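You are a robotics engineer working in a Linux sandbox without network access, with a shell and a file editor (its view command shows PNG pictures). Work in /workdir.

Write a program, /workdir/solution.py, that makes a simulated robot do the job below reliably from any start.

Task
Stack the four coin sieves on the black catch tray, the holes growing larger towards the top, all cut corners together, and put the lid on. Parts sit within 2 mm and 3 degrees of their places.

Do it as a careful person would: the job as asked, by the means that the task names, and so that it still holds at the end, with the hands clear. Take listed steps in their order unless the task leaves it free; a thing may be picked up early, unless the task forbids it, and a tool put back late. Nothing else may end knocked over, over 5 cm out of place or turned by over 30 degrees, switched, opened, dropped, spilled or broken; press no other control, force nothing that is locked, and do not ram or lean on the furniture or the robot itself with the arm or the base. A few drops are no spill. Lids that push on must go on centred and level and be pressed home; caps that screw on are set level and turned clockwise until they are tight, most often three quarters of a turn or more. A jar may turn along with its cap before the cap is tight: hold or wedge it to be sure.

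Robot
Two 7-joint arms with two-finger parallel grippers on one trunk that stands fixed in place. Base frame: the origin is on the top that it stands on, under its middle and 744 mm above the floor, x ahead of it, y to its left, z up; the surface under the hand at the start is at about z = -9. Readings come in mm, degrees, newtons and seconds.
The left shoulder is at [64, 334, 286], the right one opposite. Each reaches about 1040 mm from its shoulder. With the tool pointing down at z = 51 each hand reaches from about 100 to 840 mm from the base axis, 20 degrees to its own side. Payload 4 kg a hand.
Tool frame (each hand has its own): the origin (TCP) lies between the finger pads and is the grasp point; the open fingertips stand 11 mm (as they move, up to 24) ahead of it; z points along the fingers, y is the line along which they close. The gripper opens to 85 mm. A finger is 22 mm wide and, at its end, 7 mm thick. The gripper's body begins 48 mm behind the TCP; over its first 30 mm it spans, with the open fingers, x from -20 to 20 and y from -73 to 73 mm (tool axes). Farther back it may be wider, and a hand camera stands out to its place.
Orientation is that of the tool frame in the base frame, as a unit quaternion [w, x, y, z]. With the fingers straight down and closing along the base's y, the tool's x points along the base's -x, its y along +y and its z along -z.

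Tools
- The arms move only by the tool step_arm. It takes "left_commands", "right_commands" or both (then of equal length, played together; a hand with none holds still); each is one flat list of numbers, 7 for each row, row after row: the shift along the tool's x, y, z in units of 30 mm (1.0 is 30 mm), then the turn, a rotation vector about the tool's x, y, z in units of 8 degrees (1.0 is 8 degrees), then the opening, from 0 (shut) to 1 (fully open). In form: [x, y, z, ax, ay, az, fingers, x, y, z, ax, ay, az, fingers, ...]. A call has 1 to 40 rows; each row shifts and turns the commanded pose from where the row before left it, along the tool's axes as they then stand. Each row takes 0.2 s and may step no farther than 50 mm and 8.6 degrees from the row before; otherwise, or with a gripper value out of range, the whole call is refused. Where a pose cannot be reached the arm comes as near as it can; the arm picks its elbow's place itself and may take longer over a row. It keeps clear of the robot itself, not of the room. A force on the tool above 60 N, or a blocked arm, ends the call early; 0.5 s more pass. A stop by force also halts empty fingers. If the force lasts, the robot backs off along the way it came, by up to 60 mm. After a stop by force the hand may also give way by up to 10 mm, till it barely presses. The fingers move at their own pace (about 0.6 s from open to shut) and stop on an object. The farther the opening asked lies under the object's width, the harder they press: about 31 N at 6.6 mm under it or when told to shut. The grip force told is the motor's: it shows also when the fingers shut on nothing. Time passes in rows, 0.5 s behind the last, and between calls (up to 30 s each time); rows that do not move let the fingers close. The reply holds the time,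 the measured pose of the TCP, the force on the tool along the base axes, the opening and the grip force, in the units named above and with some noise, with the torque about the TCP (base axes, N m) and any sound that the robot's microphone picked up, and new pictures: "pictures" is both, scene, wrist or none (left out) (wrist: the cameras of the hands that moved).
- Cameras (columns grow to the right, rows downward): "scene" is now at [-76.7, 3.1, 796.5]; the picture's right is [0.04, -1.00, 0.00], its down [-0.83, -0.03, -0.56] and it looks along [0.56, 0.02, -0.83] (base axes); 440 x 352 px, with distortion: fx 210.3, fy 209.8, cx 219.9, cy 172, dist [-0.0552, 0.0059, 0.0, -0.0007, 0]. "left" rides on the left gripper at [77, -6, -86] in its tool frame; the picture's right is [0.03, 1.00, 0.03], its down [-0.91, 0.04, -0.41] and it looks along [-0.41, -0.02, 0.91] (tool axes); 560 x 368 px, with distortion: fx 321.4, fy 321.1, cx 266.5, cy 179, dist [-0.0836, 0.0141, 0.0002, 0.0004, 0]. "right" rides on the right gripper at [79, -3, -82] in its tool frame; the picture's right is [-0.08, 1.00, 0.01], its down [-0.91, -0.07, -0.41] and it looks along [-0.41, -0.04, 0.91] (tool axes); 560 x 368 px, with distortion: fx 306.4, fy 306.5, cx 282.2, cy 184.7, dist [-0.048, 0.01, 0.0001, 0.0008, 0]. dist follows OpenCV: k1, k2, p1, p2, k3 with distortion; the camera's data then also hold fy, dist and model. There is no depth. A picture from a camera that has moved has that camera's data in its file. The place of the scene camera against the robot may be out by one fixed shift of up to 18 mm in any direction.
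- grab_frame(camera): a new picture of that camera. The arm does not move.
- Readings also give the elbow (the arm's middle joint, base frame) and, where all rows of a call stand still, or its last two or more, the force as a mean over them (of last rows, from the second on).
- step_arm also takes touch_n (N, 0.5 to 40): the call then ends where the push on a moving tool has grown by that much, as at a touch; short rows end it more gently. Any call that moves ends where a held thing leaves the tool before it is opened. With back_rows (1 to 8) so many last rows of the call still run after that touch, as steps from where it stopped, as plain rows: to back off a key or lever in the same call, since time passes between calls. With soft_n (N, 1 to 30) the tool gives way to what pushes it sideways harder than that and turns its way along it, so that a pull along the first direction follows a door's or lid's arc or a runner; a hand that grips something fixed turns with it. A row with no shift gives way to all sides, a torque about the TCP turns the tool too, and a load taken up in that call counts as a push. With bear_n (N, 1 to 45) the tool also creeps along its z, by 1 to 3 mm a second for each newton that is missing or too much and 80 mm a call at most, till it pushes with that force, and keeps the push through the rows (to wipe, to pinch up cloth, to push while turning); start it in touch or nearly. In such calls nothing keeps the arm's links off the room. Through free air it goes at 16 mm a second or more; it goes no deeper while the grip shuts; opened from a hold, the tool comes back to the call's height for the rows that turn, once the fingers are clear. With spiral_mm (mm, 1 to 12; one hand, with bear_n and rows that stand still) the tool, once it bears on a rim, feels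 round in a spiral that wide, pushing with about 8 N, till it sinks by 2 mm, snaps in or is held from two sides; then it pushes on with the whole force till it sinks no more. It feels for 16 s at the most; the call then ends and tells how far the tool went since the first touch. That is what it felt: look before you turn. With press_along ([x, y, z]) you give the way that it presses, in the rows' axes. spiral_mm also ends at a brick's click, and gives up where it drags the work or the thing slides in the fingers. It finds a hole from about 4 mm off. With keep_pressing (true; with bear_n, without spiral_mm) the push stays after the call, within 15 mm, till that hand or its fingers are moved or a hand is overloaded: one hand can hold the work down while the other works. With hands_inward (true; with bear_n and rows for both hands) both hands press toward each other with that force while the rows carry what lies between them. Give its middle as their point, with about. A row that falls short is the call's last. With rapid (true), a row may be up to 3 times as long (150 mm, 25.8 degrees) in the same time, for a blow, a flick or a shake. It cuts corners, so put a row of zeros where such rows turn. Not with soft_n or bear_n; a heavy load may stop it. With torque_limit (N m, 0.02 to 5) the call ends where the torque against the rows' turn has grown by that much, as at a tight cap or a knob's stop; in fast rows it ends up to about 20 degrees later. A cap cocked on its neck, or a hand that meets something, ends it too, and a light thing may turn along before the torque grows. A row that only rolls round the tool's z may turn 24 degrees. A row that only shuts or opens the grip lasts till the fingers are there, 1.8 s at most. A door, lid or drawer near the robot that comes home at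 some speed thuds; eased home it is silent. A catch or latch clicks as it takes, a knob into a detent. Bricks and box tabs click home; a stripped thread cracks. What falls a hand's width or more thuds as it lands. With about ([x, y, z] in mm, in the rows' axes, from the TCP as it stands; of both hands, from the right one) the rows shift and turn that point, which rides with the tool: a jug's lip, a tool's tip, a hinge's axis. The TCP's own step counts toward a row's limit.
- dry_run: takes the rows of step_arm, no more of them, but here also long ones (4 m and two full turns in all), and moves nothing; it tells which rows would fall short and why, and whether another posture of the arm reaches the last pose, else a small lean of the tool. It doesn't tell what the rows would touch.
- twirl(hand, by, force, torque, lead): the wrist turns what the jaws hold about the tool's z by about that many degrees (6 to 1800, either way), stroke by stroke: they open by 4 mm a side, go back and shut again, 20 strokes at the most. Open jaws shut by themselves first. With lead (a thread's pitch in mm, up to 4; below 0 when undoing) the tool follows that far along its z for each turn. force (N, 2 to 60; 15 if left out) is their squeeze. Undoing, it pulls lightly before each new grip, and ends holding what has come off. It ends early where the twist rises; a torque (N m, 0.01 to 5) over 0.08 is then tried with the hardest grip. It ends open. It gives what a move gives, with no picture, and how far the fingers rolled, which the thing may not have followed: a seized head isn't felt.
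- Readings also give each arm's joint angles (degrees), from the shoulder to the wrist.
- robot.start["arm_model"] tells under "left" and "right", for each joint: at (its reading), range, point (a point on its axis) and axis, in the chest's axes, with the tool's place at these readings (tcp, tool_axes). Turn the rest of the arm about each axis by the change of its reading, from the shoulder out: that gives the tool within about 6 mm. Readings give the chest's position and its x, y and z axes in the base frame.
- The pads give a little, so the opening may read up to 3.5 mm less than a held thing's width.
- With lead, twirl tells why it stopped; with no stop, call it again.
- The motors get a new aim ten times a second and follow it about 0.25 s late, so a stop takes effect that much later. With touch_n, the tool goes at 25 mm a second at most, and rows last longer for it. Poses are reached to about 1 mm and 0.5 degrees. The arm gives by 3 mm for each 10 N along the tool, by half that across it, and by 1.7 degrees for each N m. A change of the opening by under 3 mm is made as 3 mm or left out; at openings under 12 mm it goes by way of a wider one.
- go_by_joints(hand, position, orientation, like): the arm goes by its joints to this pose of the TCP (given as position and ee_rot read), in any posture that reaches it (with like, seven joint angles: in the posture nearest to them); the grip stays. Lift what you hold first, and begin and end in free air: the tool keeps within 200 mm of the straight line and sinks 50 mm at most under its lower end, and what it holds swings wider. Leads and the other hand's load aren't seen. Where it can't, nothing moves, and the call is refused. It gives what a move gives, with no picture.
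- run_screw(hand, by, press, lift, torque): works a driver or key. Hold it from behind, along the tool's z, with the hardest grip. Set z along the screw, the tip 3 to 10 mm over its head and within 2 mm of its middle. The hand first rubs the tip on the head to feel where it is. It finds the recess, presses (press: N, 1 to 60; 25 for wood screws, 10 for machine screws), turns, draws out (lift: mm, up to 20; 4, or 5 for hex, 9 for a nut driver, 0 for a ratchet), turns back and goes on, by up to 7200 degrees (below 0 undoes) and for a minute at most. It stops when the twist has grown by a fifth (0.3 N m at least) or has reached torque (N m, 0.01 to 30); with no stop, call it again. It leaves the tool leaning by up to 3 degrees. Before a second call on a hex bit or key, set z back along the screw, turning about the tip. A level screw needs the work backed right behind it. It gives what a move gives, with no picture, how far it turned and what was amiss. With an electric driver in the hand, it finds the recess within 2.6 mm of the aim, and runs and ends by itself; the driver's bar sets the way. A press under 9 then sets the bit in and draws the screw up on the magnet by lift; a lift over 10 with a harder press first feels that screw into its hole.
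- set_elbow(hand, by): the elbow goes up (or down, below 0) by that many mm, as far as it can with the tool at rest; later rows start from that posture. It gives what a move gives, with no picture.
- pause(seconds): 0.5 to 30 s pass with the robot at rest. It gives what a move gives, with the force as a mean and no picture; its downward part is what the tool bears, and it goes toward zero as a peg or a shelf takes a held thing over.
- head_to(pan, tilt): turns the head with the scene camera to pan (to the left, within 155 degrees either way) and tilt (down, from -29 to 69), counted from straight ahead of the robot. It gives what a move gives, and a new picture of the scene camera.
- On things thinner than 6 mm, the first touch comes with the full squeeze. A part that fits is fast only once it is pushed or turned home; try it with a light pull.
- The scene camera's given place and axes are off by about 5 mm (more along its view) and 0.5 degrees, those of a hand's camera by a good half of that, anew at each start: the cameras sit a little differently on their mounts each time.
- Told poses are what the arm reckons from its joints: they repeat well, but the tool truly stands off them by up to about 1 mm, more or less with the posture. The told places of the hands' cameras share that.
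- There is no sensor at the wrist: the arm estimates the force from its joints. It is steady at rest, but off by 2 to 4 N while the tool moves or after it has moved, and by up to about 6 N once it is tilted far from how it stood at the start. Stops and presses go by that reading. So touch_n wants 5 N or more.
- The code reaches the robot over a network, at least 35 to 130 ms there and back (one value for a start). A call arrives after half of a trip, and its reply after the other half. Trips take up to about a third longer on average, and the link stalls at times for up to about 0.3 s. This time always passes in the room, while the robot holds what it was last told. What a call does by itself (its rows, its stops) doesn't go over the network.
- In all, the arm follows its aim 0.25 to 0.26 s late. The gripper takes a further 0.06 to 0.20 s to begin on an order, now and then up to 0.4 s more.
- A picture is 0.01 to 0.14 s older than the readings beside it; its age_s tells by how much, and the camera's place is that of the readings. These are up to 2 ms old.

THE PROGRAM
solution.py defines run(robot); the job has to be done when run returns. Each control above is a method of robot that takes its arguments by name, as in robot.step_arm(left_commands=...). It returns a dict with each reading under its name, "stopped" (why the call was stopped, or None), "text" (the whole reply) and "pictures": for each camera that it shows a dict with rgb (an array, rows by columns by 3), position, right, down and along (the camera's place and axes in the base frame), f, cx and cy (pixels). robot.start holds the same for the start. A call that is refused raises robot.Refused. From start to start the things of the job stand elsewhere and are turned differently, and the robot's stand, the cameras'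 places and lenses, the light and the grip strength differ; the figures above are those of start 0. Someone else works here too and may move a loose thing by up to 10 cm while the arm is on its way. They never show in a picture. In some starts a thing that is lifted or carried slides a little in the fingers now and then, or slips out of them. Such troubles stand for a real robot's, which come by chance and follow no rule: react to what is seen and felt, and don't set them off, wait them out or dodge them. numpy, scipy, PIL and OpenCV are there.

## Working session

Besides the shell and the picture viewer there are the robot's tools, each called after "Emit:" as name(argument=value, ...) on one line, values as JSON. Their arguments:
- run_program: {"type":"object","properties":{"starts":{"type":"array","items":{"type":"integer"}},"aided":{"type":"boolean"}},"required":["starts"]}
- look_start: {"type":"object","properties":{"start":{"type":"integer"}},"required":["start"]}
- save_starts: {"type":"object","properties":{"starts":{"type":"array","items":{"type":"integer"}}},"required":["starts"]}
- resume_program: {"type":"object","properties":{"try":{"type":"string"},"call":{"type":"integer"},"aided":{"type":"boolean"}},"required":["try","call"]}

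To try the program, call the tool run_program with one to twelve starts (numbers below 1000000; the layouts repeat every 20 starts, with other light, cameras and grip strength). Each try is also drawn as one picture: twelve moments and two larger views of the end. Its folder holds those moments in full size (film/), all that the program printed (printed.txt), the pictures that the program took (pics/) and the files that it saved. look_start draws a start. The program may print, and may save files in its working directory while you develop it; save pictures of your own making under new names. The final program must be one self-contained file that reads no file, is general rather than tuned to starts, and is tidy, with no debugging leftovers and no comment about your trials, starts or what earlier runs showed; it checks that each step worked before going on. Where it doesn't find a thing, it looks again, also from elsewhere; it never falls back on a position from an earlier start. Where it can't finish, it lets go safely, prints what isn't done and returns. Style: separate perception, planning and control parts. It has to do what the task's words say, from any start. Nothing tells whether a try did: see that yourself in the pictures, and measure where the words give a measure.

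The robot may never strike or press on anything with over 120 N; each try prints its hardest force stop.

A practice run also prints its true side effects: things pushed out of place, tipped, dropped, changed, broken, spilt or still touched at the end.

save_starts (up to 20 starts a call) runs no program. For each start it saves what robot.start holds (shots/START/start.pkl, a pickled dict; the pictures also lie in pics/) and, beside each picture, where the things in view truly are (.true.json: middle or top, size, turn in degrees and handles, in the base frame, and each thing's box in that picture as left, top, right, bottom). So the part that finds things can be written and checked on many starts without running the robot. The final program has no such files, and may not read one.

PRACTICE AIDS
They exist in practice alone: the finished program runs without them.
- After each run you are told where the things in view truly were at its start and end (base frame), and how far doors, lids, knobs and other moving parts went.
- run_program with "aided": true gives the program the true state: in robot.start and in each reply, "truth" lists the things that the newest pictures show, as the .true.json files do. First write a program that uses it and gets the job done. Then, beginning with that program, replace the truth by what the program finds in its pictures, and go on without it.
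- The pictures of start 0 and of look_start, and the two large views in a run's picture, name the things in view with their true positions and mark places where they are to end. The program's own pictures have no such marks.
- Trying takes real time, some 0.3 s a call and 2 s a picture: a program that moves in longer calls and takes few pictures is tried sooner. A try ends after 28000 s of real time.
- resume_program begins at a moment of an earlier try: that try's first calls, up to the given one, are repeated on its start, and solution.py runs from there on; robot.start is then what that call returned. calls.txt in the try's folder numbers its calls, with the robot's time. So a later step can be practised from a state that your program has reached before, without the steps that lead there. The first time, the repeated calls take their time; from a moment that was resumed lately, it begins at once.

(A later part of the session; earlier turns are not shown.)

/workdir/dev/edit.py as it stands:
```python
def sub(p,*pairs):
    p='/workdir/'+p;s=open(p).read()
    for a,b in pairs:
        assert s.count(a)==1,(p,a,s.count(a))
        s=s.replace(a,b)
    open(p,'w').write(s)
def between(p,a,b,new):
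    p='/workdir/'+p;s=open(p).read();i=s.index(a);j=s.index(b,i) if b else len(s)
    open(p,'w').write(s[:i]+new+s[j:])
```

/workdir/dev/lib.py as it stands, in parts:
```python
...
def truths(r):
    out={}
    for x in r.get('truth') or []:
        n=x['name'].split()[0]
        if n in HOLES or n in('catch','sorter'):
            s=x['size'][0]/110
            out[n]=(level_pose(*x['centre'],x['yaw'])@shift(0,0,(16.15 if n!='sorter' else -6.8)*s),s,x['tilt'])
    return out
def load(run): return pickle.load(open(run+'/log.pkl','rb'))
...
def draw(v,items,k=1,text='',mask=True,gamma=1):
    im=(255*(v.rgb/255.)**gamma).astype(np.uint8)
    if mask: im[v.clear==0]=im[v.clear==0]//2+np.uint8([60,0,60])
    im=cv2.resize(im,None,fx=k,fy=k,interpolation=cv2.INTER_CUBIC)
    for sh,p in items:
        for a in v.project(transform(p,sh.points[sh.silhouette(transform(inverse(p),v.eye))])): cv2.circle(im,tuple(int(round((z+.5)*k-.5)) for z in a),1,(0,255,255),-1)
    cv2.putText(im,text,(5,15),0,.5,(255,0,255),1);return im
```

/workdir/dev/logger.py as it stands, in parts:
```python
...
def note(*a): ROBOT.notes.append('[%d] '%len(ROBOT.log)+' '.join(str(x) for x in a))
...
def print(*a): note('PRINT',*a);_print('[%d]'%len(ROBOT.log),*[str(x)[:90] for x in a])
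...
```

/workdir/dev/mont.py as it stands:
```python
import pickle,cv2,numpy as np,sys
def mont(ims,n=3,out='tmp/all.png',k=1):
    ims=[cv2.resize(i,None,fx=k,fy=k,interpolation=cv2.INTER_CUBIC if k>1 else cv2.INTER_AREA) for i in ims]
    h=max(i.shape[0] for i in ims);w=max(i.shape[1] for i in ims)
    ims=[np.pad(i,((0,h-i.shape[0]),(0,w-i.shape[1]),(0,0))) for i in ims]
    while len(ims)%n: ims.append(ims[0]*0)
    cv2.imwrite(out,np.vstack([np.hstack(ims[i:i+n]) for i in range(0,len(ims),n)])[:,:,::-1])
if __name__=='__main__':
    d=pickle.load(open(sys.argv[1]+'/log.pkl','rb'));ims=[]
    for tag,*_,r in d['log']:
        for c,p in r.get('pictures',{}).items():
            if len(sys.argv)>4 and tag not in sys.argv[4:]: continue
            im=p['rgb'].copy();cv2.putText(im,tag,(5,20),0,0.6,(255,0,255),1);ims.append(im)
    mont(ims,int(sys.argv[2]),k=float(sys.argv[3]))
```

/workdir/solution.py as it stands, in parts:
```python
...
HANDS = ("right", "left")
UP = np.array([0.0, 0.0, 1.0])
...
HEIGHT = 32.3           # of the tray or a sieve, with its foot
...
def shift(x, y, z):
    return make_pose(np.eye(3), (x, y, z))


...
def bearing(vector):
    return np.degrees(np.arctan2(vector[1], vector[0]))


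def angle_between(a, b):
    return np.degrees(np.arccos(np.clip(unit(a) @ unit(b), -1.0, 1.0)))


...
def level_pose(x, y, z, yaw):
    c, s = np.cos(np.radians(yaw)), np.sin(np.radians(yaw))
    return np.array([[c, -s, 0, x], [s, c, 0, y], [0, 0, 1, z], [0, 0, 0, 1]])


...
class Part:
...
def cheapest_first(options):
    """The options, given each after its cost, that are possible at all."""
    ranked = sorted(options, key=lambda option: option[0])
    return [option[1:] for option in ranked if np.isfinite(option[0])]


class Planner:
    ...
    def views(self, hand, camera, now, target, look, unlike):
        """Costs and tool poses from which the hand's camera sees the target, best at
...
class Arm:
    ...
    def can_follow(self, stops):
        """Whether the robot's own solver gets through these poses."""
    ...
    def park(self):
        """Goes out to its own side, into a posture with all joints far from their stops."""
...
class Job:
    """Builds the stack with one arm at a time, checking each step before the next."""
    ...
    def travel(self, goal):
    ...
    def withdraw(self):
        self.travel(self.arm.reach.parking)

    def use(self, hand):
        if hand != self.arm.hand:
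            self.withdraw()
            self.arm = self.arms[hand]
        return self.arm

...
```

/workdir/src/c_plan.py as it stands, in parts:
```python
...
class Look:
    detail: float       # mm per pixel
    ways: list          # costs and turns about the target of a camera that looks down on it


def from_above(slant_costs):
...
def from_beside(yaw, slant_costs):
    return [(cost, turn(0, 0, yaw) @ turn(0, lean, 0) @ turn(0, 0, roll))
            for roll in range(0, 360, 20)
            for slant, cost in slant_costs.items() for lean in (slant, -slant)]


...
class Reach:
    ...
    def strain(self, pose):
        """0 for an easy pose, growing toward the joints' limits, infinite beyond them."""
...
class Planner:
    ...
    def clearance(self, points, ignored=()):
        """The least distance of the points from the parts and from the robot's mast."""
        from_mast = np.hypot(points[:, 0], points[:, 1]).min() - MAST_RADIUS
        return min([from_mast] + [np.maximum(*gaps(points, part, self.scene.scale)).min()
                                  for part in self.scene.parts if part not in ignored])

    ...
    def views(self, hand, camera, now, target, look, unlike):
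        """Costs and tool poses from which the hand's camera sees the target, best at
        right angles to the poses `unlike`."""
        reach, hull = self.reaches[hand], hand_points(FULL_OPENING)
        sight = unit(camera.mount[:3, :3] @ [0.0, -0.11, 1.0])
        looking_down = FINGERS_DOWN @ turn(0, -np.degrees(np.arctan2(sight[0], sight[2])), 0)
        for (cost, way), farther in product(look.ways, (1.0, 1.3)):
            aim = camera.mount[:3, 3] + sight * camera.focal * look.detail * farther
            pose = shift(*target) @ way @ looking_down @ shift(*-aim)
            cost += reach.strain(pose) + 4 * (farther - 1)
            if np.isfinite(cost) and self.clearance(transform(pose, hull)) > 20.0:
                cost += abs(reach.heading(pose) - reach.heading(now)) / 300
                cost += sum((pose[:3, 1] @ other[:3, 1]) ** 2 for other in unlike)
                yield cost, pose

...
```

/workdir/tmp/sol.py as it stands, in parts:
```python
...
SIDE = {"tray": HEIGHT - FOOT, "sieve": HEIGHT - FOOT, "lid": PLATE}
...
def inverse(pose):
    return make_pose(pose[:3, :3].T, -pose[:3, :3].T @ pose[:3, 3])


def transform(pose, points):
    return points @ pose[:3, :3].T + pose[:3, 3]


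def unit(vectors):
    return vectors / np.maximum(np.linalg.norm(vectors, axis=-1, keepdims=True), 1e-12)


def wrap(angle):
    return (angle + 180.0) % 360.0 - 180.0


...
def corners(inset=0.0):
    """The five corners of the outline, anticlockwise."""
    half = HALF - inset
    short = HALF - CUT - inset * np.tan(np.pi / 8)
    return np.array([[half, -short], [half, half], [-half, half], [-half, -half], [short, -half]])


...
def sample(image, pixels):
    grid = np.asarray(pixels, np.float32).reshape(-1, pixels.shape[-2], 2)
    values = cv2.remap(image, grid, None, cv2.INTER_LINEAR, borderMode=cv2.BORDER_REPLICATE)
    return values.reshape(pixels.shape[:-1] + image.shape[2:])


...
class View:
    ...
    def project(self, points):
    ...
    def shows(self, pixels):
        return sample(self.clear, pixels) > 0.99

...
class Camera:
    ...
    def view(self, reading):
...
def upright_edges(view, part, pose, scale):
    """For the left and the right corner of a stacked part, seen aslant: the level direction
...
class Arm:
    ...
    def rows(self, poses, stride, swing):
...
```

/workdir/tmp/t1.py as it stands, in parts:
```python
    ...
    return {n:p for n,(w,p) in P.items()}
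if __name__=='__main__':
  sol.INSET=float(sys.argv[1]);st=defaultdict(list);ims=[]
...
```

```bash
cd /workdir && cat > dev/side.py <<'E'

def from_truth(job,robot):
    r=robot.step_arm(pictures='both',**{h+'_commands':[0]*6+[1] for h in HANDS})
    sc=job.scene;H={'blue':16.9,'yellow':19.6,'red':21.6,'green':24.7,'catch':0,'sorter':0}
    for x in r['truth']:
        n=x['name'].split()[0]
        if n in H:
            sc.scale=s=x['size'][0]/110
            sc.parts.append(Part({'catch':'tray','sorter':'lid'}.get(n,'sieve'),level_pose(*x['centre'],x['yaw'])@shift(0,0,(16.15 if n!='sorter' else -6.8)*s),None,H[n]))
    job.order=sorted(sc.parts, key=lambda part: (part.kind == "lid", part.hole))
    sc.ground=job.order[0].pose[2,3]-HEIGHT*s
def run(robot):
    job=Job(robot);from_truth(job,robot);tray=job.order[0].pose
    for a in job.arms.values(): a.park()
    for hand in HANDS:
        job.use(hand);arm=job.arm
        for az in (0,90,180,270):
            for sl in (56,42):
                look=Look(0.72,from_beside(bearing(tray[:3,0])+az,{sl:0})[::2])
                for pose, in cheapest_first(job.planner.views(hand,arm.camera,arm.aim,(tray@shift(0,0,45))[:3,3],look,()))[:3]:
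                    if arm.can_follow([pose]):
                        try:
                            job.travel(pose);arm.look();note('VIEW',hand,az,sl,'lean %.0f'%angle_between(pose[:3,2],-UP))
                        except Setback as e: print(e)
                        break
    job.withdraw()
E
cat src/*.py dev/side.py dev/logger.py > solution.py; for s in 10 11 13 17; do grep -m1 -n straighten runs/015_start$s/notes.txt | cut -c1-60; tail -1 runs/015_start$s/calls.txt; done; python3 -c "
import json,glob
from collections import defaultdict
D=defaultdict(list)
for f in glob.glob('shots/*/pics/*scene*.true.json'):
    j=json.load(open(f));j=j if isinstance(j,list) else j.get('things',j)
    for x in j: D[x['name']].append((x.get('centre') or x.get('top'),x['size']))
for k,v in D.items(): print(k,len(v),v[:2])
"
```

```text
156:[133]  straighten/look_at/use/withdraw/travel  r 224.3 [
176 281.7 s step_arm
264:[233]  straighten/look_at/travel  l 354.3 [470.5, 44.9, 
238 364.4 s step_arm
152:[131]  straighten/look_at/travel  r 203.7 [518.4, -75.3,
190 279.7 s step_arm
197:[173]  straighten/look_at/travel  l 267.2 [347.6, 6.3, 2
180 286.6 s step_arm
catch tray 20 [([583.0, 56.0, 13.0], [109.0, 109.0, 32.0]), ([513.0, 96.0, 15.0], [114.0, 114.0, 33.0])]
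blue coin sieve 20 [([328.0, -102.0, 13.0], [109.0, 109.0, 32.0]), ([263.0, -167.0, 17.0], [114.0, 114.0, 33.0])]
yellow coin sieve 20 [([738.0, 109.0, 13.0], [109.0, 109.0, 32.0]), ([750.0, -2.0, 17.0], [114.0, 114.0, 33.0])]
red coin sieve 20 [([280.0, 66.0, 13.0], [109.0, 109.0, 32.0]), ([214.0, 37.0, 17.0], [114.0, 114.0, 33.0])]
green coin sieve 20 [([726.0, -142.0, 13.0], [109.0, 109.0, 32.0]), ([419.0, -150.0, 17.0], [114.0, 114.0, 33.0])]
sorter lid 20 [([528.0, -142.0, 14.0], [109.0, 109.0, 34.0]), ([604.0, -182.0, 18.0], [114.0, 114.0, 35.0])]
grey desk pad 20 [([529.0, -3.0, -5.0], [631.0, 315.0, 4.0]), ([455.0, -65.0, -2.0], [596.0, 327.0, 4.0])]
```

Emit:
resume_program(try="015_start10", call=176, aided=true)

```text
start 10: the program ran to its end; ended at 344 s after 41 calls; force stops 0; side effects: none; picture: runs/016_start10/film.png
truly, at the start (base frame, mm): catch tray middle [491.0, -111.0, 14.0], turned -158.0 degrees; blue coin sieve middle [718.0, 153.0, 14.0], turned -112.0 degrees; yellow coin sieve middle [281.0, -114.0, 14.0], turned 28.0 degrees; red coin sieve middle [682.0, -169.0, 14.0], turned 48.0 degrees; green coin sieve middle [347.0, 178.0, 14.0], turned 21.0 degrees; sorter lid middle [520.0, 98.0, 15.0], turned 83.0 degrees; grey desk pad middle [510.0, 5.0, -4.0], turned -4.0 degrees
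truly, at the end (base frame, mm): catch tray middle [491.0, -111.0, 14.0], turned -158.0 degrees; blue coin sieve middle [490.0, -111.0, 41.0], turned -158.0 degrees; yellow coin sieve middle [490.0, -110.0, 67.0], turned -158.0 degrees; red coin sieve middle [489.0, -110.0, 94.0], turned -158.0 degrees; green coin sieve middle [489.0, -111.0, 120.0], turned -158.0 degrees; sorter lid middle [489.0, -111.0, 148.0], turned -158.0 degrees
```

Emit:
resume_program(try="015_start11", call=238, aided=true)

```text
start 11: the program ran to its end; ended at 433 s after 43 calls; force stops 0; side effects: none; picture: runs/017_start11/film.png
truly, at the start (base frame, mm): catch tray middle [509.0, 112.0, 14.0], turned 32.0 degrees; blue coin sieve middle [729.0, -58.0, 14.0], turned -113.0 degrees; yellow coin sieve middle [575.0, -149.0, 13.0], turned -177.0 degrees; red coin sieve middle [282.0, 155.0, 13.0], turned 174.0 degrees; green coin sieve middle [351.0, -160.0, 14.0], turned 78.0 degrees; sorter lid middle [690.0, 182.0, 14.0], turned -157.0 degrees; grey desk pad middle [529.0, 7.0, -5.0], turned -175.0 degrees
truly, at the end (base frame, mm): catch tray middle [509.0, 111.0, 14.0], turned 32.0 degrees; blue coin sieve middle [510.0, 112.0, 40.0], turned 32.0 degrees; yellow coin sieve middle [510.0, 112.0, 67.0], turned 33.0 degrees; red coin sieve middle [510.0, 113.0, 93.0], turned 33.0 degrees; green coin sieve middle [509.0, 113.0, 120.0], turned 33.0 degrees; sorter lid middle [509.0, 112.0, 147.0], turned 33.0 degrees
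```

Emit:
resume_program(try="015_start13", call=190, aided=true)

```text
start 13: the program ran to its end; ended at 338 s after 39 calls; force stops 0; side effects: none; picture: runs/018_start13/film.png
truly, at the start (base frame, mm): catch tray middle [478.0, 6.0, 14.0], turned -60.0 degrees; blue coin sieve middle [707.0, 3.0, 14.0], turned -117.0 degrees; yellow coin sieve middle [264.0, -118.0, 14.0], turned -146.0 degrees; red coin sieve middle [228.0, 83.0, 14.0], turned -19.0 degrees; green coin sieve middle [596.0, -143.0, 14.0], turned 125.0 degrees; sorter lid middle [418.0, -187.0, 15.0], turned 22.0 degrees; grey desk pad middle [430.0, -24.0, -4.0], turned 175.0 degrees
truly, at the end (base frame, mm): catch tray middle [478.0, 6.0, 14.0], turned -60.0 degrees; blue coin sieve middle [478.0, 6.0, 39.0], turned -60.0 degrees; yellow coin sieve middle [478.0, 6.0, 65.0], turned -60.0 degrees; red coin sieve middle [478.0, 6.0, 91.0], turned -60.0 degrees; green coin sieve middle [478.0, 5.0, 116.0], turned -60.0 degrees; sorter lid middle [479.0, 5.0, 143.0], turned -60.0 degrees
```

Emit:
resume_program(try="015_start17", call=180, aided=true)

```text
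start 17: the program ran to its end; ended at 358 s after 48 calls; force stops 0; side effects: none; picture: runs/019_start17/film.png
truly, at the start (base frame, mm): catch tray middle [437.0, 86.0, 16.0], turned 28.0 degrees; blue coin sieve middle [649.0, -159.0, 16.0], turned 64.0 degrees; yellow coin sieve middle [436.0, -171.0, 16.0], turned -136.0 degrees; red coin sieve middle [228.0, 19.0, 16.0], turned -70.0 degrees; green coin sieve middle [282.0, -160.0, 16.0], turned -154.0 degrees; sorter lid middle [647.0, 68.0, 17.0], turned -170.0 degrees; grey desk pad middle [450.0, -40.0, -3.0], turned 178.0 degrees
truly, at the end (base frame, mm): catch tray middle [437.0, 86.0, 16.0], turned 28.0 degrees; blue coin sieve middle [437.0, 86.0, 42.0], turned 28.0 degrees; yellow coin sieve middle [437.0, 86.0, 69.0], turned 28.0 degrees; red coin sieve middle [437.0, 86.0, 95.0], turned 28.0 degrees; green coin sieve middle [437.0, 86.0, 122.0], turned 28.0 degrees; sorter lid middle [437.0, 85.0, 149.0], turned 27.0 degrees
```

```bash
cd /workdir && grep -h -E "VIEW|PRINT|short" runs/016_start10/notes.txt | cut -c1-150; cat > tmp/t27.py <<'E'
import sys;sys.path.insert(0,'dev')
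from lib import *
ims=[]
for i,tag,r,v in list(views('runs/016_start10'))[2:]:
    ims.append(draw(v,[],text=f'{i} {v.hand}',mask=False))
mont(ims,4,k=.8)
E
python3 tmp/t27.py
```

```text
[6] VIEW right 0 42 lean 43
[9] VIEW right 90 56 lean 35
[12] VIEW right 90 42 lean 21
[15] VIEW right 180 42 lean 19
[18] VIEW right 270 56 lean 47
[21] VIEW right 270 42 lean 35
[23] dry_run can_follow  l None None None []  left hand would fall short: row 5, 6 (row 5: the arm would meet the other arm; short by 40.0 mm and 3.0 
[24] dry_run can_follow  l None None None []  left hand would fall short: row 5, 6 (row 5: the arm would meet the robot's body; short by 51.0 mm and 4
[27] VIEW left 0 56 lean 37
[30] VIEW left 0 42 lean 21
[33] VIEW left 180 42 lean 36
[36] VIEW left 270 56 lean 35
[39] VIEW left 270 42 lean 23
```

View /workdir/tmp/all.png

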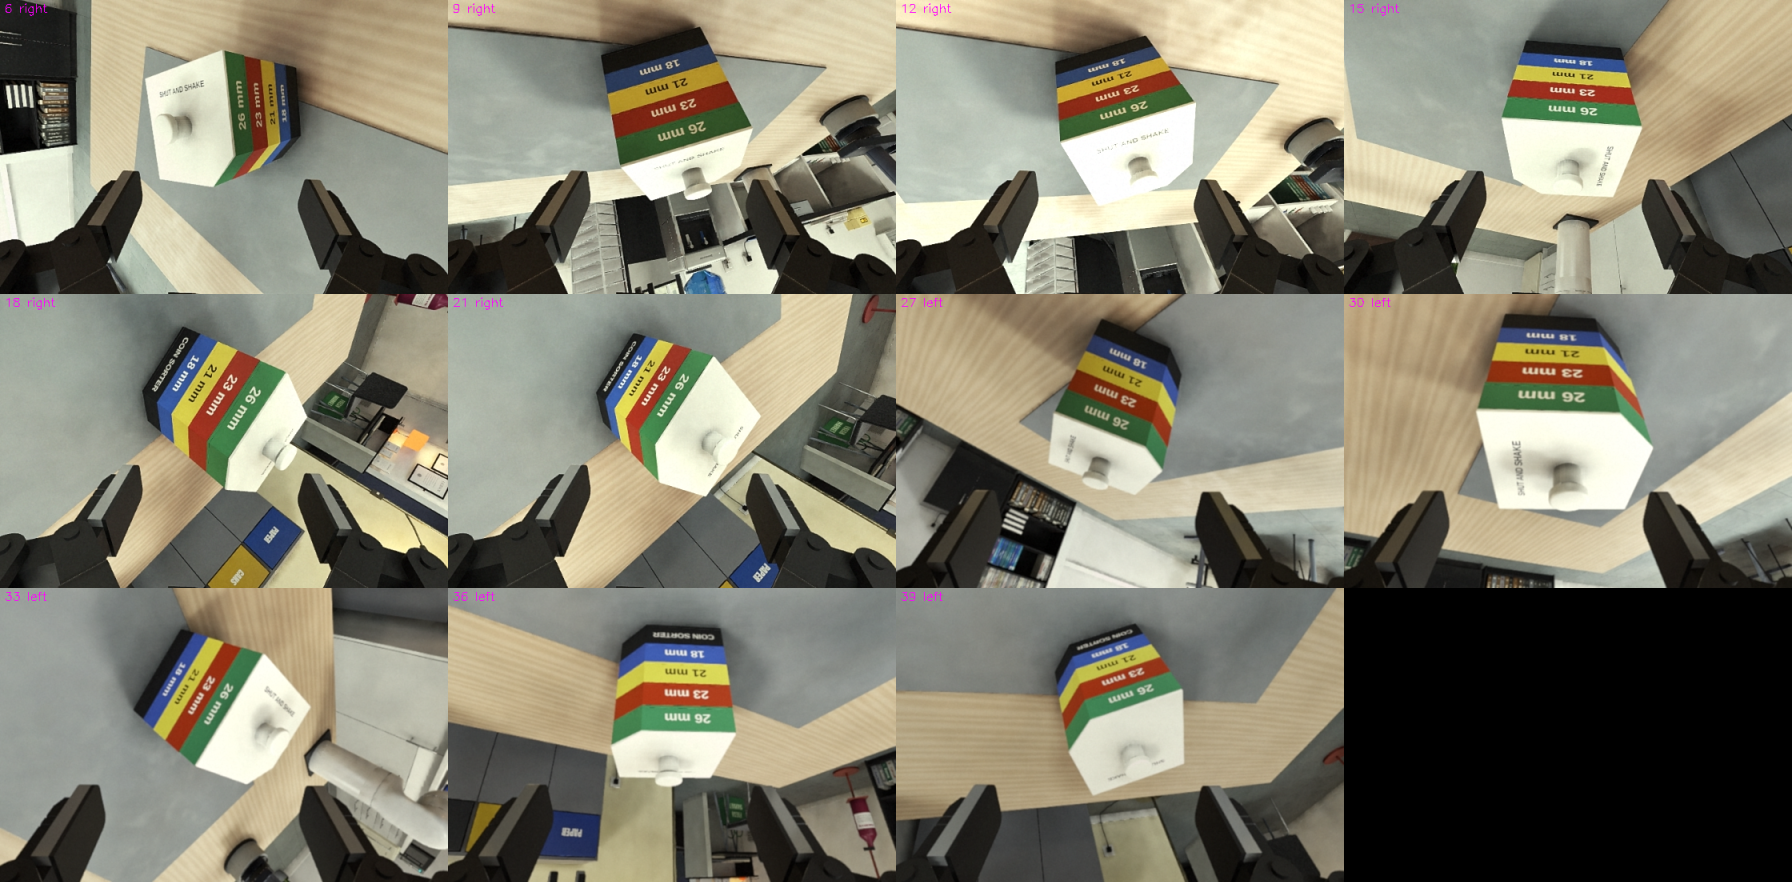

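```bash
cd /workdir && cat > tmp/t28.py <<'E'
import sys;sys.path.insert(0,'dev')
from lib import *
for run in sorted(glob.glob('runs/01[6-9]_*')):
  L=list(views(run))[2:];rows=[]
  T=truths(L[0][2]);tray,s,_=T['catch']
  print(run,'true',[transform(inverse(tray),T[n][0][:3,3])[:2].round(1).tolist() for n in('blue','yellow','red','green','sorter')])
  for i,tag,r,v in L:
    eye=transform(inverse(tray),v.eye);ax=int(abs(eye[0])>abs(eye[1]))
    E=[list(upright_edges(v,Part('sieve'),tray@shift(0,0,25.6*s*k),s)) for k in range(5)]
    o=np.array([[e[1] for e in x] for x in E]);n=np.array([e[0] for e in E[0]])@tray[:3,:3]
    lat=(o[:,0]-o[:,1])/(n[0,ax]-n[1,ax]);fat=o.mean(1)
    rows.append((ax,'%s %s %4.0f sl%3.0f'%('xy'[ax],v.hand[0],bearing(eye),angle_between(eye-(0,0,45),UP)),str(np.diff(lat)),'g-t %.2f g-b %.2f'%(lat[4]-lat[0],lat[4]-lat[1]),'fat',str(fat.round(1))))
  for r in sorted(rows): print('  ',*r[1:])
E
python3 tmp/t28.py
```

```text
runs/016_start10 true [[0.9, -0.4], [0.6, -1.3], [1.5, -1.7], [1.9, -0.7], [1.9, -0.7]]
   x l  -85 sl 43 [-3.76  3.71  0.05  0.16] g-t 0.16 g-b 3.92 fat [-0.4 -3.6  0.2 -0.1 -0.2]
   x l  -86 sl 56 [0.1  0.   0.16 0.16] g-t 0.42 g-b 0.31 fat [-0.4 -0.1  0.2 -0.2 -0.2]
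   x r   92 sl 43 [0.27 0.49 0.38 0.44] g-t 1.59 g-b 1.32 fat [-1.  -1.  -1.3 -1.3 -1. ]
   x r   92 sl 57 [0.37 0.26 0.37 0.42] g-t 1.43 g-b 1.06 fat [-0.8 -0.9 -1.  -1.1 -0.9]
   x r  -89 sl 43 [-2.05  2.16  0.    0.05] g-t 0.16 g-b 2.21 fat [ 0.4 -1.4  0.6  0.5  0.3]
   x r  -89 sl 57 [0.   0.   0.16 0.05] g-t 0.21 g-b 0.21 fat [0.2 0.3 0.4 0.3 0.1]
   y l    4 sl 55 [-0.52 -0.41 -0.21  0.41] g-t -0.72 g-b -0.21 fat [-0.4  0.   0.1 -0.1  0. ]
   y l    5 sl 42 [-2.48 -2.04 -0.22  2.42] g-t -2.31 g-b 0.17 fat [-3.1 -1.   0.4  0.2 -1.4]
   y l -178 sl 45 [-0.37 -0.53 -0.11  0.63] g-t -0.37 g-b 0.00 fat [-0.9 -0.9 -0.7 -1.2 -1.2]
   y r    1 sl 41 [ 1.85 -2.61  0.    0.54] g-t -0.22 g-b -2.06 fat [-0.6 -2.4 -0.2 -0.1  0. ]
   y r -177 sl 42 [-0.11 -0.39  0.17  0.72] g-t 0.39 g-b 0.50 fat [-1.1 -1.1 -1.1 -1.2 -1.3]
runs/017_start11 true [[1.4, 0.3], [1.4, 0.3], [1.9, 1.2], [1.1, 1.7], [0.5, 0.8]]
   x l   89 sl 42 [ 0.    0.06  0.34 -0.34] g-t 0.06 g-b 0.06 fat [-0.2 -0.1  0.1  0.2  0.2]
   x l   89 sl 56 [ 0.11  0.05  0.16 -0.37] g-t -0.05 g-b -0.16 fat [-0.1  0.   0.2  0.1  0.2]
   x r   90 sl 42 [-0.06  0.11  0.17 -0.33] g-t -0.11 g-b -0.06 fat [-0.3 -0.2 -0.1 -0.1 -0.1]
   x r   91 sl 56 [  nan  0.    0.16 -0.48] g-t nan g-b -0.32 fat [ nan -0.2 -0.1 -0.1 -0.1]
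   x r  -91 sl 42 [-1.63  2.51  0.33  0.11] g-t 1.31 g-b 2.94 fat [-0.2 -2.2 -0.4 -0.6 -0.8]
   x r  -91 sl 56 [0.58 0.47 0.32 0.16] g-t 1.53 g-b 0.95 fat [-0.3 -0.4 -0.4 -0.7 -0.8]
   y l   -0 sl 56 [0.26 0.37 0.48 0.21] g-t 1.32 g-b 1.06 fat [-0.3 -0.   0.2  0.1  0.2]
   y l   -1 sl 41 [ 2.53 -2.04  0.44  0.22] g-t 1.16 g-b -1.38 fat [-0.3 -2.2  0.2  0.1  0.1]
   y l  179 sl 42 [-0.11 -0.11  0.39 -0.17] g-t 0.00 g-b 0.11 fat [-0.5 -0.5 -0.6 -0.9 -0.8]
   y l  179 sl 56 [-0.11 -0.05  0.27 -0.21] g-t -0.11 g-b 0.00 fat [-0.5 -0.5 -0.5 -0.8 -0.7]
   y r -179 sl 42 [ 0.   -0.06  0.5  -0.11] g-t 0.33 g-b 0.33 fat [-0.7 -0.7 -0.7 -1.  -1. ]
   y r -179 sl 56 [-0.1  -0.15  0.36 -0.15] g-t -0.05 g-b 0.05 fat [-0.6 -0.6 -0.5 -0.8 -0.7]
runs/018_start13 true [[0.0, 0.0], [0.0, 0.0], [0.0, 0.0], [0.9, -0.5], [1.4, 0.4]]
   x l   92 sl 43 [ 0.53 -0.21  0.43  0.48] g-t 1.23 g-b 0.69 fat [-0.4 -0.5 -0.2 -0.5 -0.6]
   x l   92 sl 58 [ 0.47 -0.26  0.42  0.47] g-t 1.09 g-b 0.62 fat [-0.4 -0.4 -0.2 -0.4 -0.5]
   x l  -93 sl 42 [-1.4   1.95  0.56  0.61] g-t 1.73 g-b 3.13 fat [ 0.  -1.8 -0.1 -0.1 -0. ]
   x l  -93 sl 55 [ 0.59 -0.11  0.59  0.69] g-t 1.76 g-b 1.18 fat [-0.2 -0.1 -0.2 -0.2 -0.1]
   x r  -90 sl 44 [-1.66  1.77  0.37  0.37] g-t 0.86 g-b 2.51 fat [-0.2 -2.1 -0.1 -0.3 -0.1]
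   y l -177 sl 42 [-0.16  0.38 -0.27 -0.16] g-t -0.21 g-b -0.05 fat [-0.4 -0.5 -0.5 -0.6 -0.9]
   y l -177 sl 55 [-0.16  0.31 -0.21 -0.21] g-t -0.26 g-b -0.10 fat [-0.4 -0.5 -0.4 -0.6 -0.7]
   y r   -2 sl 43 [ 0.16 -2.53 -0.38 -0.22] g-t -2.96 g-b -3.12 fat [-2.9 -2.9 -0.3 -0.1  0.1]
   y r   -2 sl 57 [-0.21  0.26 -0.37 -0.26] g-t -0.57 g-b -0.37 fat [-0.5 -0.3 -0.2 -0.3 -0.1]
   y r -180 sl 40 [-0.06  0.39 -0.06 -0.11] g-t 0.17 g-b 0.22 fat [ 0.3  0.1  0.3 -0.1 -0.3]
   y r -180 sl 54 [-0.05  0.53 -0.11 -0.05] g-t 0.32 g-b 0.37 fat [-0.1 -0.1 -0.  -0.3 -0.5]
runs/019_start17 true [[0.0, -0.0], [0.0, -0.0], [0.0, -0.0], [0.0, -0.0], [-0.5, -0.9]]
   x l   90 sl 42 [ 0.43  0.22  0.27 -0.11] g-t 0.81 g-b 0.38 fat [-0.7 -0.4 -0.3 -0.5 -0.5]
   x l   90 sl 56 [ 0.37  0.31  0.21 -0.05] g-t 0.84 g-b 0.47 fat [-0.4 -0.2 -0.1 -0.4 -0.3]
   x l  -90 sl 42 [ 0.27 -2.83  2.78 -0.16] g-t 0.05 g-b -0.21 fat [-0.6 -0.7 -2.9 -0.5 -0.3]
   x r   91 sl 41 [ 0.27  0.32  0.37 -0.11] g-t 0.86 g-b 0.59 fat [0.4 0.7 0.7 0.3 0.2]
   x r  -87 sl 43 [ 0.39  0.06 -0.06 -0.17] g-t 0.22 g-b -0.17 fat [-0.  -0.1  0.1  0.   0.2]
   x r  -88 sl 57 [ 0.32  0.11  0.   -0.05] g-t 0.37 g-b 0.05 fat [0.1 0.  0.1 0.2 0.3]
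   y l    0 sl 42 [ 2.34 -2.34 -0.53 -0.32] g-t -0.85 g-b -3.20 fat [-0.4 -2.1  0.  -0.2 -0.2]
   y l   -0 sl 56 [ 0.31 -0.36 -0.52 -0.21] g-t -0.78 g-b -1.09 fat [-0.4 -0.2 -0.  -0.2 -0.1]
   y l  180 sl 42 [ 0.54 -0.11 -0.11 -0.22] g-t 0.11 g-b -0.43 fat [-0.6 -0.6 -0.5 -0.6 -0.5]
   y l  180 sl 56 [ 0.42 -0.1  -0.21 -0.26] g-t -0.16 g-b -0.57 fat [-0.4 -0.4 -0.4 -0.4 -0.4]
   y r  178 sl 41 [ 0.32 -0.21 -0.05 -0.37] g-t -0.32 g-b -0.64 fat [-0.  -0.   0.1 -0.2 -0. ]
   y r  178 sl 57 [ 0.52 -0.26 -0.26 -0.26] g-t -0.26 g-b -0.78 fat [ 0.1  0.1  0.1 -0.1  0.1]
```

```bash
cd /workdir && cat > tmp/t29.py <<'E'
import sys;sys.path.insert(0,'dev')
from lib import *
def edges(view,pose,scale,lo,sig,W,N=16):
    points = transform(pose, np.c_[corners(), np.zeros(5)] * scale)
    angles = [wrap(bearing(point - view.eye) - bearing(pose[:3, 3] - view.eye)) for point in points]
    for i, side in ((np.argmin(angles), -1), (np.argmax(angles), 1)):
        corner=points[i]
        out = side * unit(np.cross(UP, corner - view.eye))
        wall=corner-points[(i+side)%5];wall/=wall@out
        depth=np.linspace(lo,1-lo,N)*SIDE['sieve']*scale
        steps = np.arange(-5.0, 5.0, 0.02)
        px=view.project(corner-depth[:,None,None]*UP+steps[:,None]*wall)
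        c=sample(view.colours,px)*W
        g=ndimage.gaussian_filter1d(c,sig/.02,axis=1,order=1,mode='nearest')
        m=g.mean(0);k=np.linalg.norm(m,axis=1).argmax()
        p=(g@m[k])*(abs(steps-steps[k])<1.5)
        o=steps[p.argmax(1)];o[~view.shows(px).all(1)]=np.nan
        yield out,o,depth
D=[]
for run in sorted(glob.glob('runs/01[6-9]_*')):
  L=list(views(run))[2:];T=truths(L[0][2]);D.append((run,L,T['catch']))
def ev(lo,sig,W,show=False):
  res=[]
  for run,L,(tray,s,_) in D:
    rows=[]
    for i,tag,r,v in L:
      eye=transform(inverse(tray),v.eye);ax=int(abs(eye[0])>abs(eye[1]))
      E=[list(edges(v,tray@shift(0,0,25.6*s*k),s,lo,sig,W)) for k in range(5)]
      o=np.array([[e[1] for e in x] for x in E]);n=np.array([e[0] for e in E[0]])@tray[:3,:3];z=-E[0][0][2]
      lat=(o[:,0]-o[:,1])/(n[0,ax]-n[1,ax])
      if np.isnan(lat).any(): continue
      sl=np.polyfit(z,lat.T,1)[0]*25.6*s*4;m=lat.mean(1)
      rows.append((ax,v.hand[0],round(bearing(eye)),round(angle_between(eye-(0,0,45),UP)),m[4]-m[0],m[4]-m[0]-sl.mean(),m[4]-m[0]-np.median(sl),sl))
    for ax in(0,1):
      a=np.array([r[3:7] for r in rows if r[0]==ax]);a[:,1:]-=a[:,1:].mean(0);res+=list(a)
    if show:
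      print(run)
      for r in sorted(rows,key=lambda r:r[:4]): print('  ',*r[:4],np.array(r[4:7]),r[7])
  res=np.array(res);print(lo,sig,W,'all',res[:,1:].std(0),'56',res[res[:,0]>50,1:].std(0))
if __name__=='__main__':
  ev(.15,.4,np.float32([1,1,1]),True)
  for lo in(.1,.2):
   for sig in(.3,.7):
    for W in([1,1,1],[1,.5,.5],[.5,1,1]): ev(lo,sig,np.float32(W))
E
python3 tmp/t29.py
```

```text
runs/016_start10
   0 l -86 56 [0.47 1.21 1.31] [-0.85 -1.12 -0.45 -0.84 -0.45]
   0 l -85 43 [0.22 2.67 2.32] [-2.09 -4.4  -3.27 -1.14 -1.33]
   0 r -89 43 [0.35 4.78 4.23] [-3.89 -9.28 -6.23 -0.54 -2.24]
   0 r -89 57 [0.14 1.64 2.48] [ 2.23 -3.49 -3.17 -0.76 -2.35]
   0 r 92 43 [1.55 0.86 0.91] [ 0.26  0.73  2.27 -0.43  0.65]
   0 r 92 57 [1.38 0.38 0.52] [0.86 1.73 1.19 0.64 0.61]
   1 l -178 45 [-0.35 -0.9  -0.81] [ 1.94  0.47  0.73 -0.61  0.22]
   1 l 4 55 [-0.77 -0.74 -0.86] [ 0.2   0.09 -0.33  1.01 -1.14]
   1 l 5 42 [-0.83 -2.01 -1.77] [ 0.89  2.28  1.91 -0.11  0.93]
   1 r -177 42 [ 0.38 -0.32 -0.89] [ 2.74 -0.41  1.27 -1.49  1.41]
   1 r 1 41 [-0.21 -1.1  -1.04] [0.83 0.44 1.51 0.46 1.2 ]
runs/017_start11
   0 l 89 42 [ 0.08 -0.28 -0.03] [-0.18  0.55  1.58 -0.27  0.11]
   0 r -91 42 [ 1.36 -0.19  0.32] [0.9  4.08 1.37 1.04 0.35]
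   0 r -91 56 [1.5  1.43 0.95] [ 0.54 -1.91  0.62  0.37  0.72]
   0 r 90 42 [-0.07 -0.02  0.12] [-0.26 -0.19  0.33 -0.26  0.12]
   1 l -1 41 [1.15 1.17 1.07] [-0.54  0.37  0.08  0.08 -0.08]
   1 l 0 56 [1.27 1.44 1.46] [ 0.19 -0.23 -0.17 -0.19 -0.42]
   1 l 179 42 [0.05 0.45 0.42] [-0.81 -0.88  0.24 -0.17 -0.37]
   1 l 179 56 [-0.14  0.45  0.01] [ 0.79 -0.62 -2.87 -0.07 -0.15]
   1 r -179 42 [0.32 0.42 0.23] [ 0.32 -0.92  0.2  -0.21  0.09]
   1 r -179 56 [-0.04  0.7   0.05] [-0.09  0.36 -3.92 -0.15  0.06]
runs/018_start13
   0 l -93 42 [1.75 0.87 0.88] [ 2.05  0.87 -0.1   0.54  1.06]
   0 l -93 55 [1.75 1.24 1.11] [0.07 0.64 0.7  0.66 0.47]
   0 l 92 43 [1.21 1.06 0.96] [ 0.36  0.25 -0.21  0.39 -0.03]
   0 l 92 58 [1.07 1.08 0.99] [ 0.35 -0.74 -0.11  0.09  0.37]
   0 r -90 44 [0.9  0.72 0.52] [ 0.38  0.77 -0.88  0.75 -0.09]
   1 l -177 42 [-0.2   0.04  0.08] [-0.21 -0.42 -0.31 -0.28 -0.  ]
   1 l -177 55 [-0.28 -0.13 -0.05] [ 0.05 -0.32  0.2  -0.48 -0.23]
   1 r -180 40 [0.19 0.05 0.05] [-0.02  0.14  0.2   0.72 -0.33]
   1 r -180 54 [ 0.34 -0.28 -0.29] [0.49 0.77 0.66 0.63 0.52]
   1 r -2 43 [-0.47 -0.29 -0.37] [-0.47 -0.09 -0.07 -0.28  0.06]
runs/019_start17
   0 l -90 42 [0.1  0.72 0.58] [-0.76 -2.95  0.23 -0.48  0.85]
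   0 l 90 42 [0.77 0.56 0.55] [0.02 0.31 0.22 0.15 0.33]
   0 l 90 56 [0.82 0.38 0.32] [-0.07  0.86  0.64  0.27  0.5 ]
   0 r -88 57 [0.24 0.23 0.08] [ 1.27  0.14  0.16  0.39 -1.89]
   0 r -87 43 [0.33 0.76 0.24] [ 0.39 -2.78  0.04  0.09  0.09]
   0 r 91 41 [ 0.88 -2.01  0.36] [ 0.33 13.07 -0.03  0.56  0.53]
   1 l 0 42 [-0.86 -1.01 -1.33] [ 1.   -1.74  1.39  0.47 -0.37]
   1 l 0 56 [-0.76  0.02 -0.6 ] [-0.15 -1.39 -0.16 -0.09 -2.12]
   1 l 180 42 [ 0.11 -0.34 -0.14] [ 0.44  1.63  0.24 -0.15  0.08]
   1 l 180 56 [-0.1  -0.03 -0.28] [-0.31  0.3  -0.81  0.29  0.18]
   1 r 178 41 [-0.32 -0.54 -0.57] [ 0.81  0.57  0.11  0.25 -0.66]
   1 r 178 57 [-0.32 -0.29 -0.26] [ 0.42  0.21 -0.56 -0.07 -0.14]
0.15 0.4 [1. 1. 1.] all [0.46 0.74 0.56] 56 [0.47 0.57 0.54]
0.1 0.3 [1. 1. 1.] all [0.47 0.85 0.55] 56 [0.48 0.66 0.52]
0.1 0.3 [1.  0.5 0.5] all [0.47 0.98 0.58] 56 [0.48 0.63 0.51]
0.1 0.3 [0.5 1.  1. ] all [0.47 0.73 0.45] 56 [0.47 0.59 0.44]
0.1 0.7 [1. 1. 1.] all [0.47 0.96 0.54] 56 [0.48 0.85 0.63]
0.1 0.7 [1.  0.5 0.5] all [0.47 0.89 0.87] 56 [0.49 0.87 0.7 ]
0.1 0.7 [0.5 1.  1. ] all [0.47 0.77 0.46] 56 [0.47 0.64 0.45]
0.2 0.3 [1. 1. 1.] all [0.46 0.75 0.86] 56 [0.46 0.62 0.66]
0.2 0.3 [1.  0.5 0.5] all [0.46 0.98 0.89] 56 [0.46 0.86 0.66]
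0.2 0.3 [0.5 1.  1. ] all [0.47 0.61 0.37] 56 [0.46 0.57 0.44]
0.2 0.7 [1. 1. 1.] all [0.46 0.78 0.74] 56 [0.46 0.65 0.56]
0.2 0.7 [1.  0.5 0.5] all [0.46 1.18 0.99] 56 [0.46 0.99 0.7 ]
0.2 0.7 [0.5 1.  1. ] all [0.46 0.62 0.4 ] 56 [0.46 0.57 0.43]
```

```bash
cd /workdir && python3 - <<'E'
import sys;sys.path.insert(0,'dev')
from edit import *
sub('src/c_plan.py',('''    ways: list          # costs and turns about the target of a camera that looks down on it
''','''    ways: list          # costs and turns about the target of a camera that looks down on it
    rise: float = 0.0   # how far the hand must be able to go straight up from there
'''),
('''            cost += reach.strain(pose) + 4 * (farther - 1)
            if np.isfinite(cost) and self.clearance(transform(pose, hull)) > 20.0:
''','''            strain = reach.strain(pose)
            if np.isfinite(strain) and self.clearance(transform(pose, hull)) > 20.0:
                cost += max(strain, reach.strain(shift(0, 0, look.rise) @ pose)) + 4 * (farther - 1)
'''))
sub('dev/side.py',('(56,42)','(58,)'),('[::2])','[::2],100)'),('arm.can_follow([pose])','arm.can_follow([pose,shift(0,0,100)@pose])'),('arm.look();','arm.look();job.travel(shift(0,0,100)@pose);arm.look();'))
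E
cat src/*.py dev/side.py dev/logger.py > solution.py
```

```text
(no output)
```

Emit:
resume_program(try="015_start10", call=176, aided=true)

```text
start 10: the program ran to its end; ended at 330 s after 28 calls; force stops 0; side effects: none; picture: runs/020_start10/film.png
truly, at the start (base frame, mm): catch tray middle [491.0, -111.0, 14.0], turned -158.0 degrees; blue coin sieve middle [718.0, 153.0, 14.0], turned -112.0 degrees; yellow coin sieve middle [281.0, -114.0, 14.0], turned 28.0 degrees; red coin sieve middle [682.0, -169.0, 14.0], turned 48.0 degrees; green coin sieve middle [347.0, 178.0, 14.0], turned 21.0 degrees; sorter lid middle [520.0, 98.0, 15.0], turned 83.0 degrees; grey desk pad middle [510.0, 5.0, -4.0], turned -4.0 degrees
truly, at the end (base frame, mm): catch tray middle [491.0, -111.0, 14.0], turned -158.0 degrees; blue coin sieve middle [490.0, -111.0, 41.0], turned -158.0 degrees; yellow coin sieve middle [490.0, -110.0, 67.0], turned -158.0 degrees; red coin sieve middle [489.0, -110.0, 94.0], turned -158.0 degrees; green coin sieve middle [489.0, -111.0, 120.0], turned -158.0 degrees; sorter lid middle [489.0, -111.0, 148.0], turned -158.0 degrees
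```

Emit:
resume_program(try="015_start11", call=238, aided=true)

```text
start 11: the program ran to its end; ended at 408 s after 22 calls; force stops 0; side effects: none; picture: runs/021_start11/film.png
truly, at the start (base frame, mm): catch tray middle [509.0, 112.0, 14.0], turned 32.0 degrees; blue coin sieve middle [729.0, -58.0, 14.0], turned -113.0 degrees; yellow coin sieve middle [575.0, -149.0, 13.0], turned -177.0 degrees; red coin sieve middle [282.0, 155.0, 13.0], turned 174.0 degrees; green coin sieve middle [351.0, -160.0, 14.0], turned 78.0 degrees; sorter lid middle [690.0, 182.0, 14.0], turned -157.0 degrees; grey desk pad middle [529.0, 7.0, -5.0], turned -175.0 degrees
truly, at the end (base frame, mm): catch tray middle [509.0, 111.0, 14.0], turned 32.0 degrees; blue coin sieve middle [510.0, 112.0, 40.0], turned 32.0 degrees; yellow coin sieve middle [510.0, 112.0, 67.0], turned 33.0 degrees; red coin sieve middle [510.0, 113.0, 93.0], turned 33.0 degrees; green coin sieve middle [509.0, 113.0, 120.0], turned 33.0 degrees; sorter lid middle [509.0, 112.0, 147.0], turned 33.0 degrees
```

Emit:
resume_program(try="015_start13", call=190, aided=true)

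```text
start 13: the program ran to its end; ended at 331 s after 26 calls; force stops 0; side effects: none; picture: runs/022_start13/film.png
truly, at the start (base frame, mm): catch tray middle [478.0, 6.0, 14.0], turned -60.0 degrees; blue coin sieve middle [707.0, 3.0, 14.0], turned -117.0 degrees; yellow coin sieve middle [264.0, -118.0, 14.0], turned -146.0 degrees; red coin sieve middle [228.0, 83.0, 14.0], turned -19.0 degrees; green coin sieve middle [596.0, -143.0, 14.0], turned 125.0 degrees; sorter lid middle [418.0, -187.0, 15.0], turned 22.0 degrees; grey desk pad middle [430.0, -24.0, -4.0], turned 175.0 degrees
truly, at the end (base frame, mm): catch tray middle [478.0, 6.0, 14.0], turned -60.0 degrees; blue coin sieve middle [478.0, 6.0, 39.0], turned -60.0 degrees; yellow coin sieve middle [478.0, 6.0, 65.0], turned -60.0 degrees; red coin sieve middle [478.0, 6.0, 91.0], turned -60.0 degrees; green coin sieve middle [478.0, 5.0, 116.0], turned -60.0 degrees; sorter lid middle [479.0, 5.0, 143.0], turned -60.0 degrees
```

Emit:
resume_program(try="015_start17", call=180, aided=true)

```text
start 17: the program ran to its end; ended at 343 s after 28 calls; force stops 0; side effects: none; picture: runs/023_start17/film.png
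truly, at the start (base frame, mm): catch tray middle [437.0, 86.0, 16.0], turned 28.0 degrees; blue coin sieve middle [649.0, -159.0, 16.0], turned 64.0 degrees; yellow coin sieve middle [436.0, -171.0, 16.0], turned -136.0 degrees; red coin sieve middle [228.0, 19.0, 16.0], turned -70.0 degrees; green coin sieve middle [282.0, -160.0, 16.0], turned -154.0 degrees; sorter lid middle [647.0, 68.0, 17.0], turned -170.0 degrees; grey desk pad middle [450.0, -40.0, -3.0], turned 178.0 degrees
truly, at the end (base frame, mm): catch tray middle [437.0, 86.0, 16.0], turned 28.0 degrees; blue coin sieve middle [437.0, 86.0, 42.0], turned 28.0 degrees; yellow coin sieve middle [437.0, 86.0, 69.0], turned 28.0 degrees; red coin sieve middle [437.0, 86.0, 95.0], turned 28.0 degrees; green coin sieve middle [437.0, 86.0, 122.0], turned 28.0 degrees; sorter lid middle [437.0, 85.0, 149.0], turned 27.0 degrees
```

```bash
cd /workdir && sed -i 's/runs\/01\[6-9\]_\*/runs\/02[0-3]_*/' tmp/t29.py && cat > tmp/t30.py <<'E'
import sys;sys.path.insert(0,'tmp')
from t29 import *
def ev(lo,sig,W,show=False):
  res=[]
  for run,L,(tray,s,_) in D:
    rows=[]
    for pair in zip(L[::2],L[1::2]):
      M=[]
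      for i,tag,r,v in pair:
        eye=transform(inverse(tray),v.eye);ax=int(abs(eye[0])>abs(eye[1]))
        E=[list(edges(v,tray@shift(0,0,25.6*s*k),s,lo,sig,W)) for k in range(5)]
        o=np.array([[e[1] for e in x] for x in E]);n=np.array([e[0] for e in E[0]])@tray[:3,:3];z=-E[0][0][2]
        o=np.nanmedian(o,2)
        M.append((o[:,0]-o[:,1])/(n[0,ax]-n[1,ax]))
      A,B=M;e=np.nanmedian(B-A)*102.4*s/(pair[1][3].eye[2]-pair[0][3].eye[2])
      rows.append((ax,v.hand[0],round(bearing(eye)),A[4]-A[0],B[4]-B[0],A[4]-A[0]+e,B-A,np.diff(A)+e/4))
    for ax in(0,1):
      a=np.array([r[3:6] for r in rows if r[0]==ax]);a-=np.nanmean(a,0);res+=list(a)
    if show:
      print(run)
      for r in sorted(rows,key=lambda r:r[:3]): print('  ',*r[:3],np.array(r[3:6]),*r[6:])
  res=np.array(res);print(lo,sig,W,'all',np.nanstd(res,0))
ev(.2,.4,np.float32([1,1,1]),True)
for W in([1,.5,.5],[.5,1,1]): ev(.2,.4,np.float32(W))
E
python3 tmp/t30.py 2>&1 | grep -v -i warn
```

```text
  o=np.nanmedian(o,2)
  a=np.array([r[3:6] for r in rows if r[0]==ax]);a-=np.nanmean(a,0);res+=list(a)
runs/020_start10
   0 l -86 [0.46 0.37 1.31] [0.76 1.01 0.81 0.79 0.67] [0.32 0.22 0.35 0.42]
   0 r -89 [0.38 0.23 0.86] [0.59 0.28 0.45 0.55 0.44] [0.26 0.09 0.28 0.23]
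   0 r 91 [1.13  nan 0.91] [  nan   nan -0.21 -0.22 -0.2 ] [0.18 0.17 0.29 0.28]
   1 l 4 [-0.82   nan -0.43] [ nan  nan 0.37 0.37 0.25] [-0.32 -0.56 -0.05  0.5 ]
runs/021_start11
   0 l 89 [-0.11   nan -0.29] [  nan   nan   nan   nan -0.17] [ 0.03 -0.03  0.12 -0.41]
   0 r -90 [0.92  nan 0.84] [  nan   nan   nan -0.11 -0.05] [0.26 0.4  0.17 0.01]
   1 l 179 [-0.18   nan  0.28] [ nan  nan  nan  nan 0.43] [-0.03  0.01  0.4  -0.1 ]
runs/022_start13
   0 l -93 [1.8 nan 1.3] [  nan   nan -0.49 -0.46 -0.51] [ 0.58 -0.22  0.42  0.52]
   1 l -178 [-0.28   nan -0.23] [ nan  nan  nan 0.07 0.03] [-0.12  0.34 -0.25 -0.19]
   1 r -2 [-0.58   nan -0.2 ] [ nan  nan  nan  nan 0.37] [-0.11  0.29 -0.17 -0.2 ]
   1 r 179 [0.48  nan 0.26] [  nan   nan   nan -0.21 -0.24] [-0.04  0.48 -0.12 -0.07]
runs/023_start17
   0 l 90 [0.81 0.77 1.06] [0.24 0.29 0.2  0.26 0.2 ] [ 0.46  0.32  0.33 -0.05]
   0 r -88 [0.34  nan 0.51] [ nan  nan  nan 0.16 0.15] [ 0.35  0.2   0.02 -0.06]
   1 l -180 [ 0.13   nan -0.13] [  nan -0.15 -0.43 -0.26 -0.23] [ 0.42  0.01 -0.28 -0.28]
   1 r 178 [-0.45   nan -0.21] [ nan  nan 0.15 0.26 0.23] [ 0.45 -0.16 -0.25 -0.25]
0.2 0.4 [1. 1. 1.] all [0.34 0.06 0.27]
0.2 0.4 [1.  0.5 0.5] all [0.34 0.02 0.27]
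0.2 0.4 [0.5 1.  1. ] all [0.34 0.08 0.27]
```

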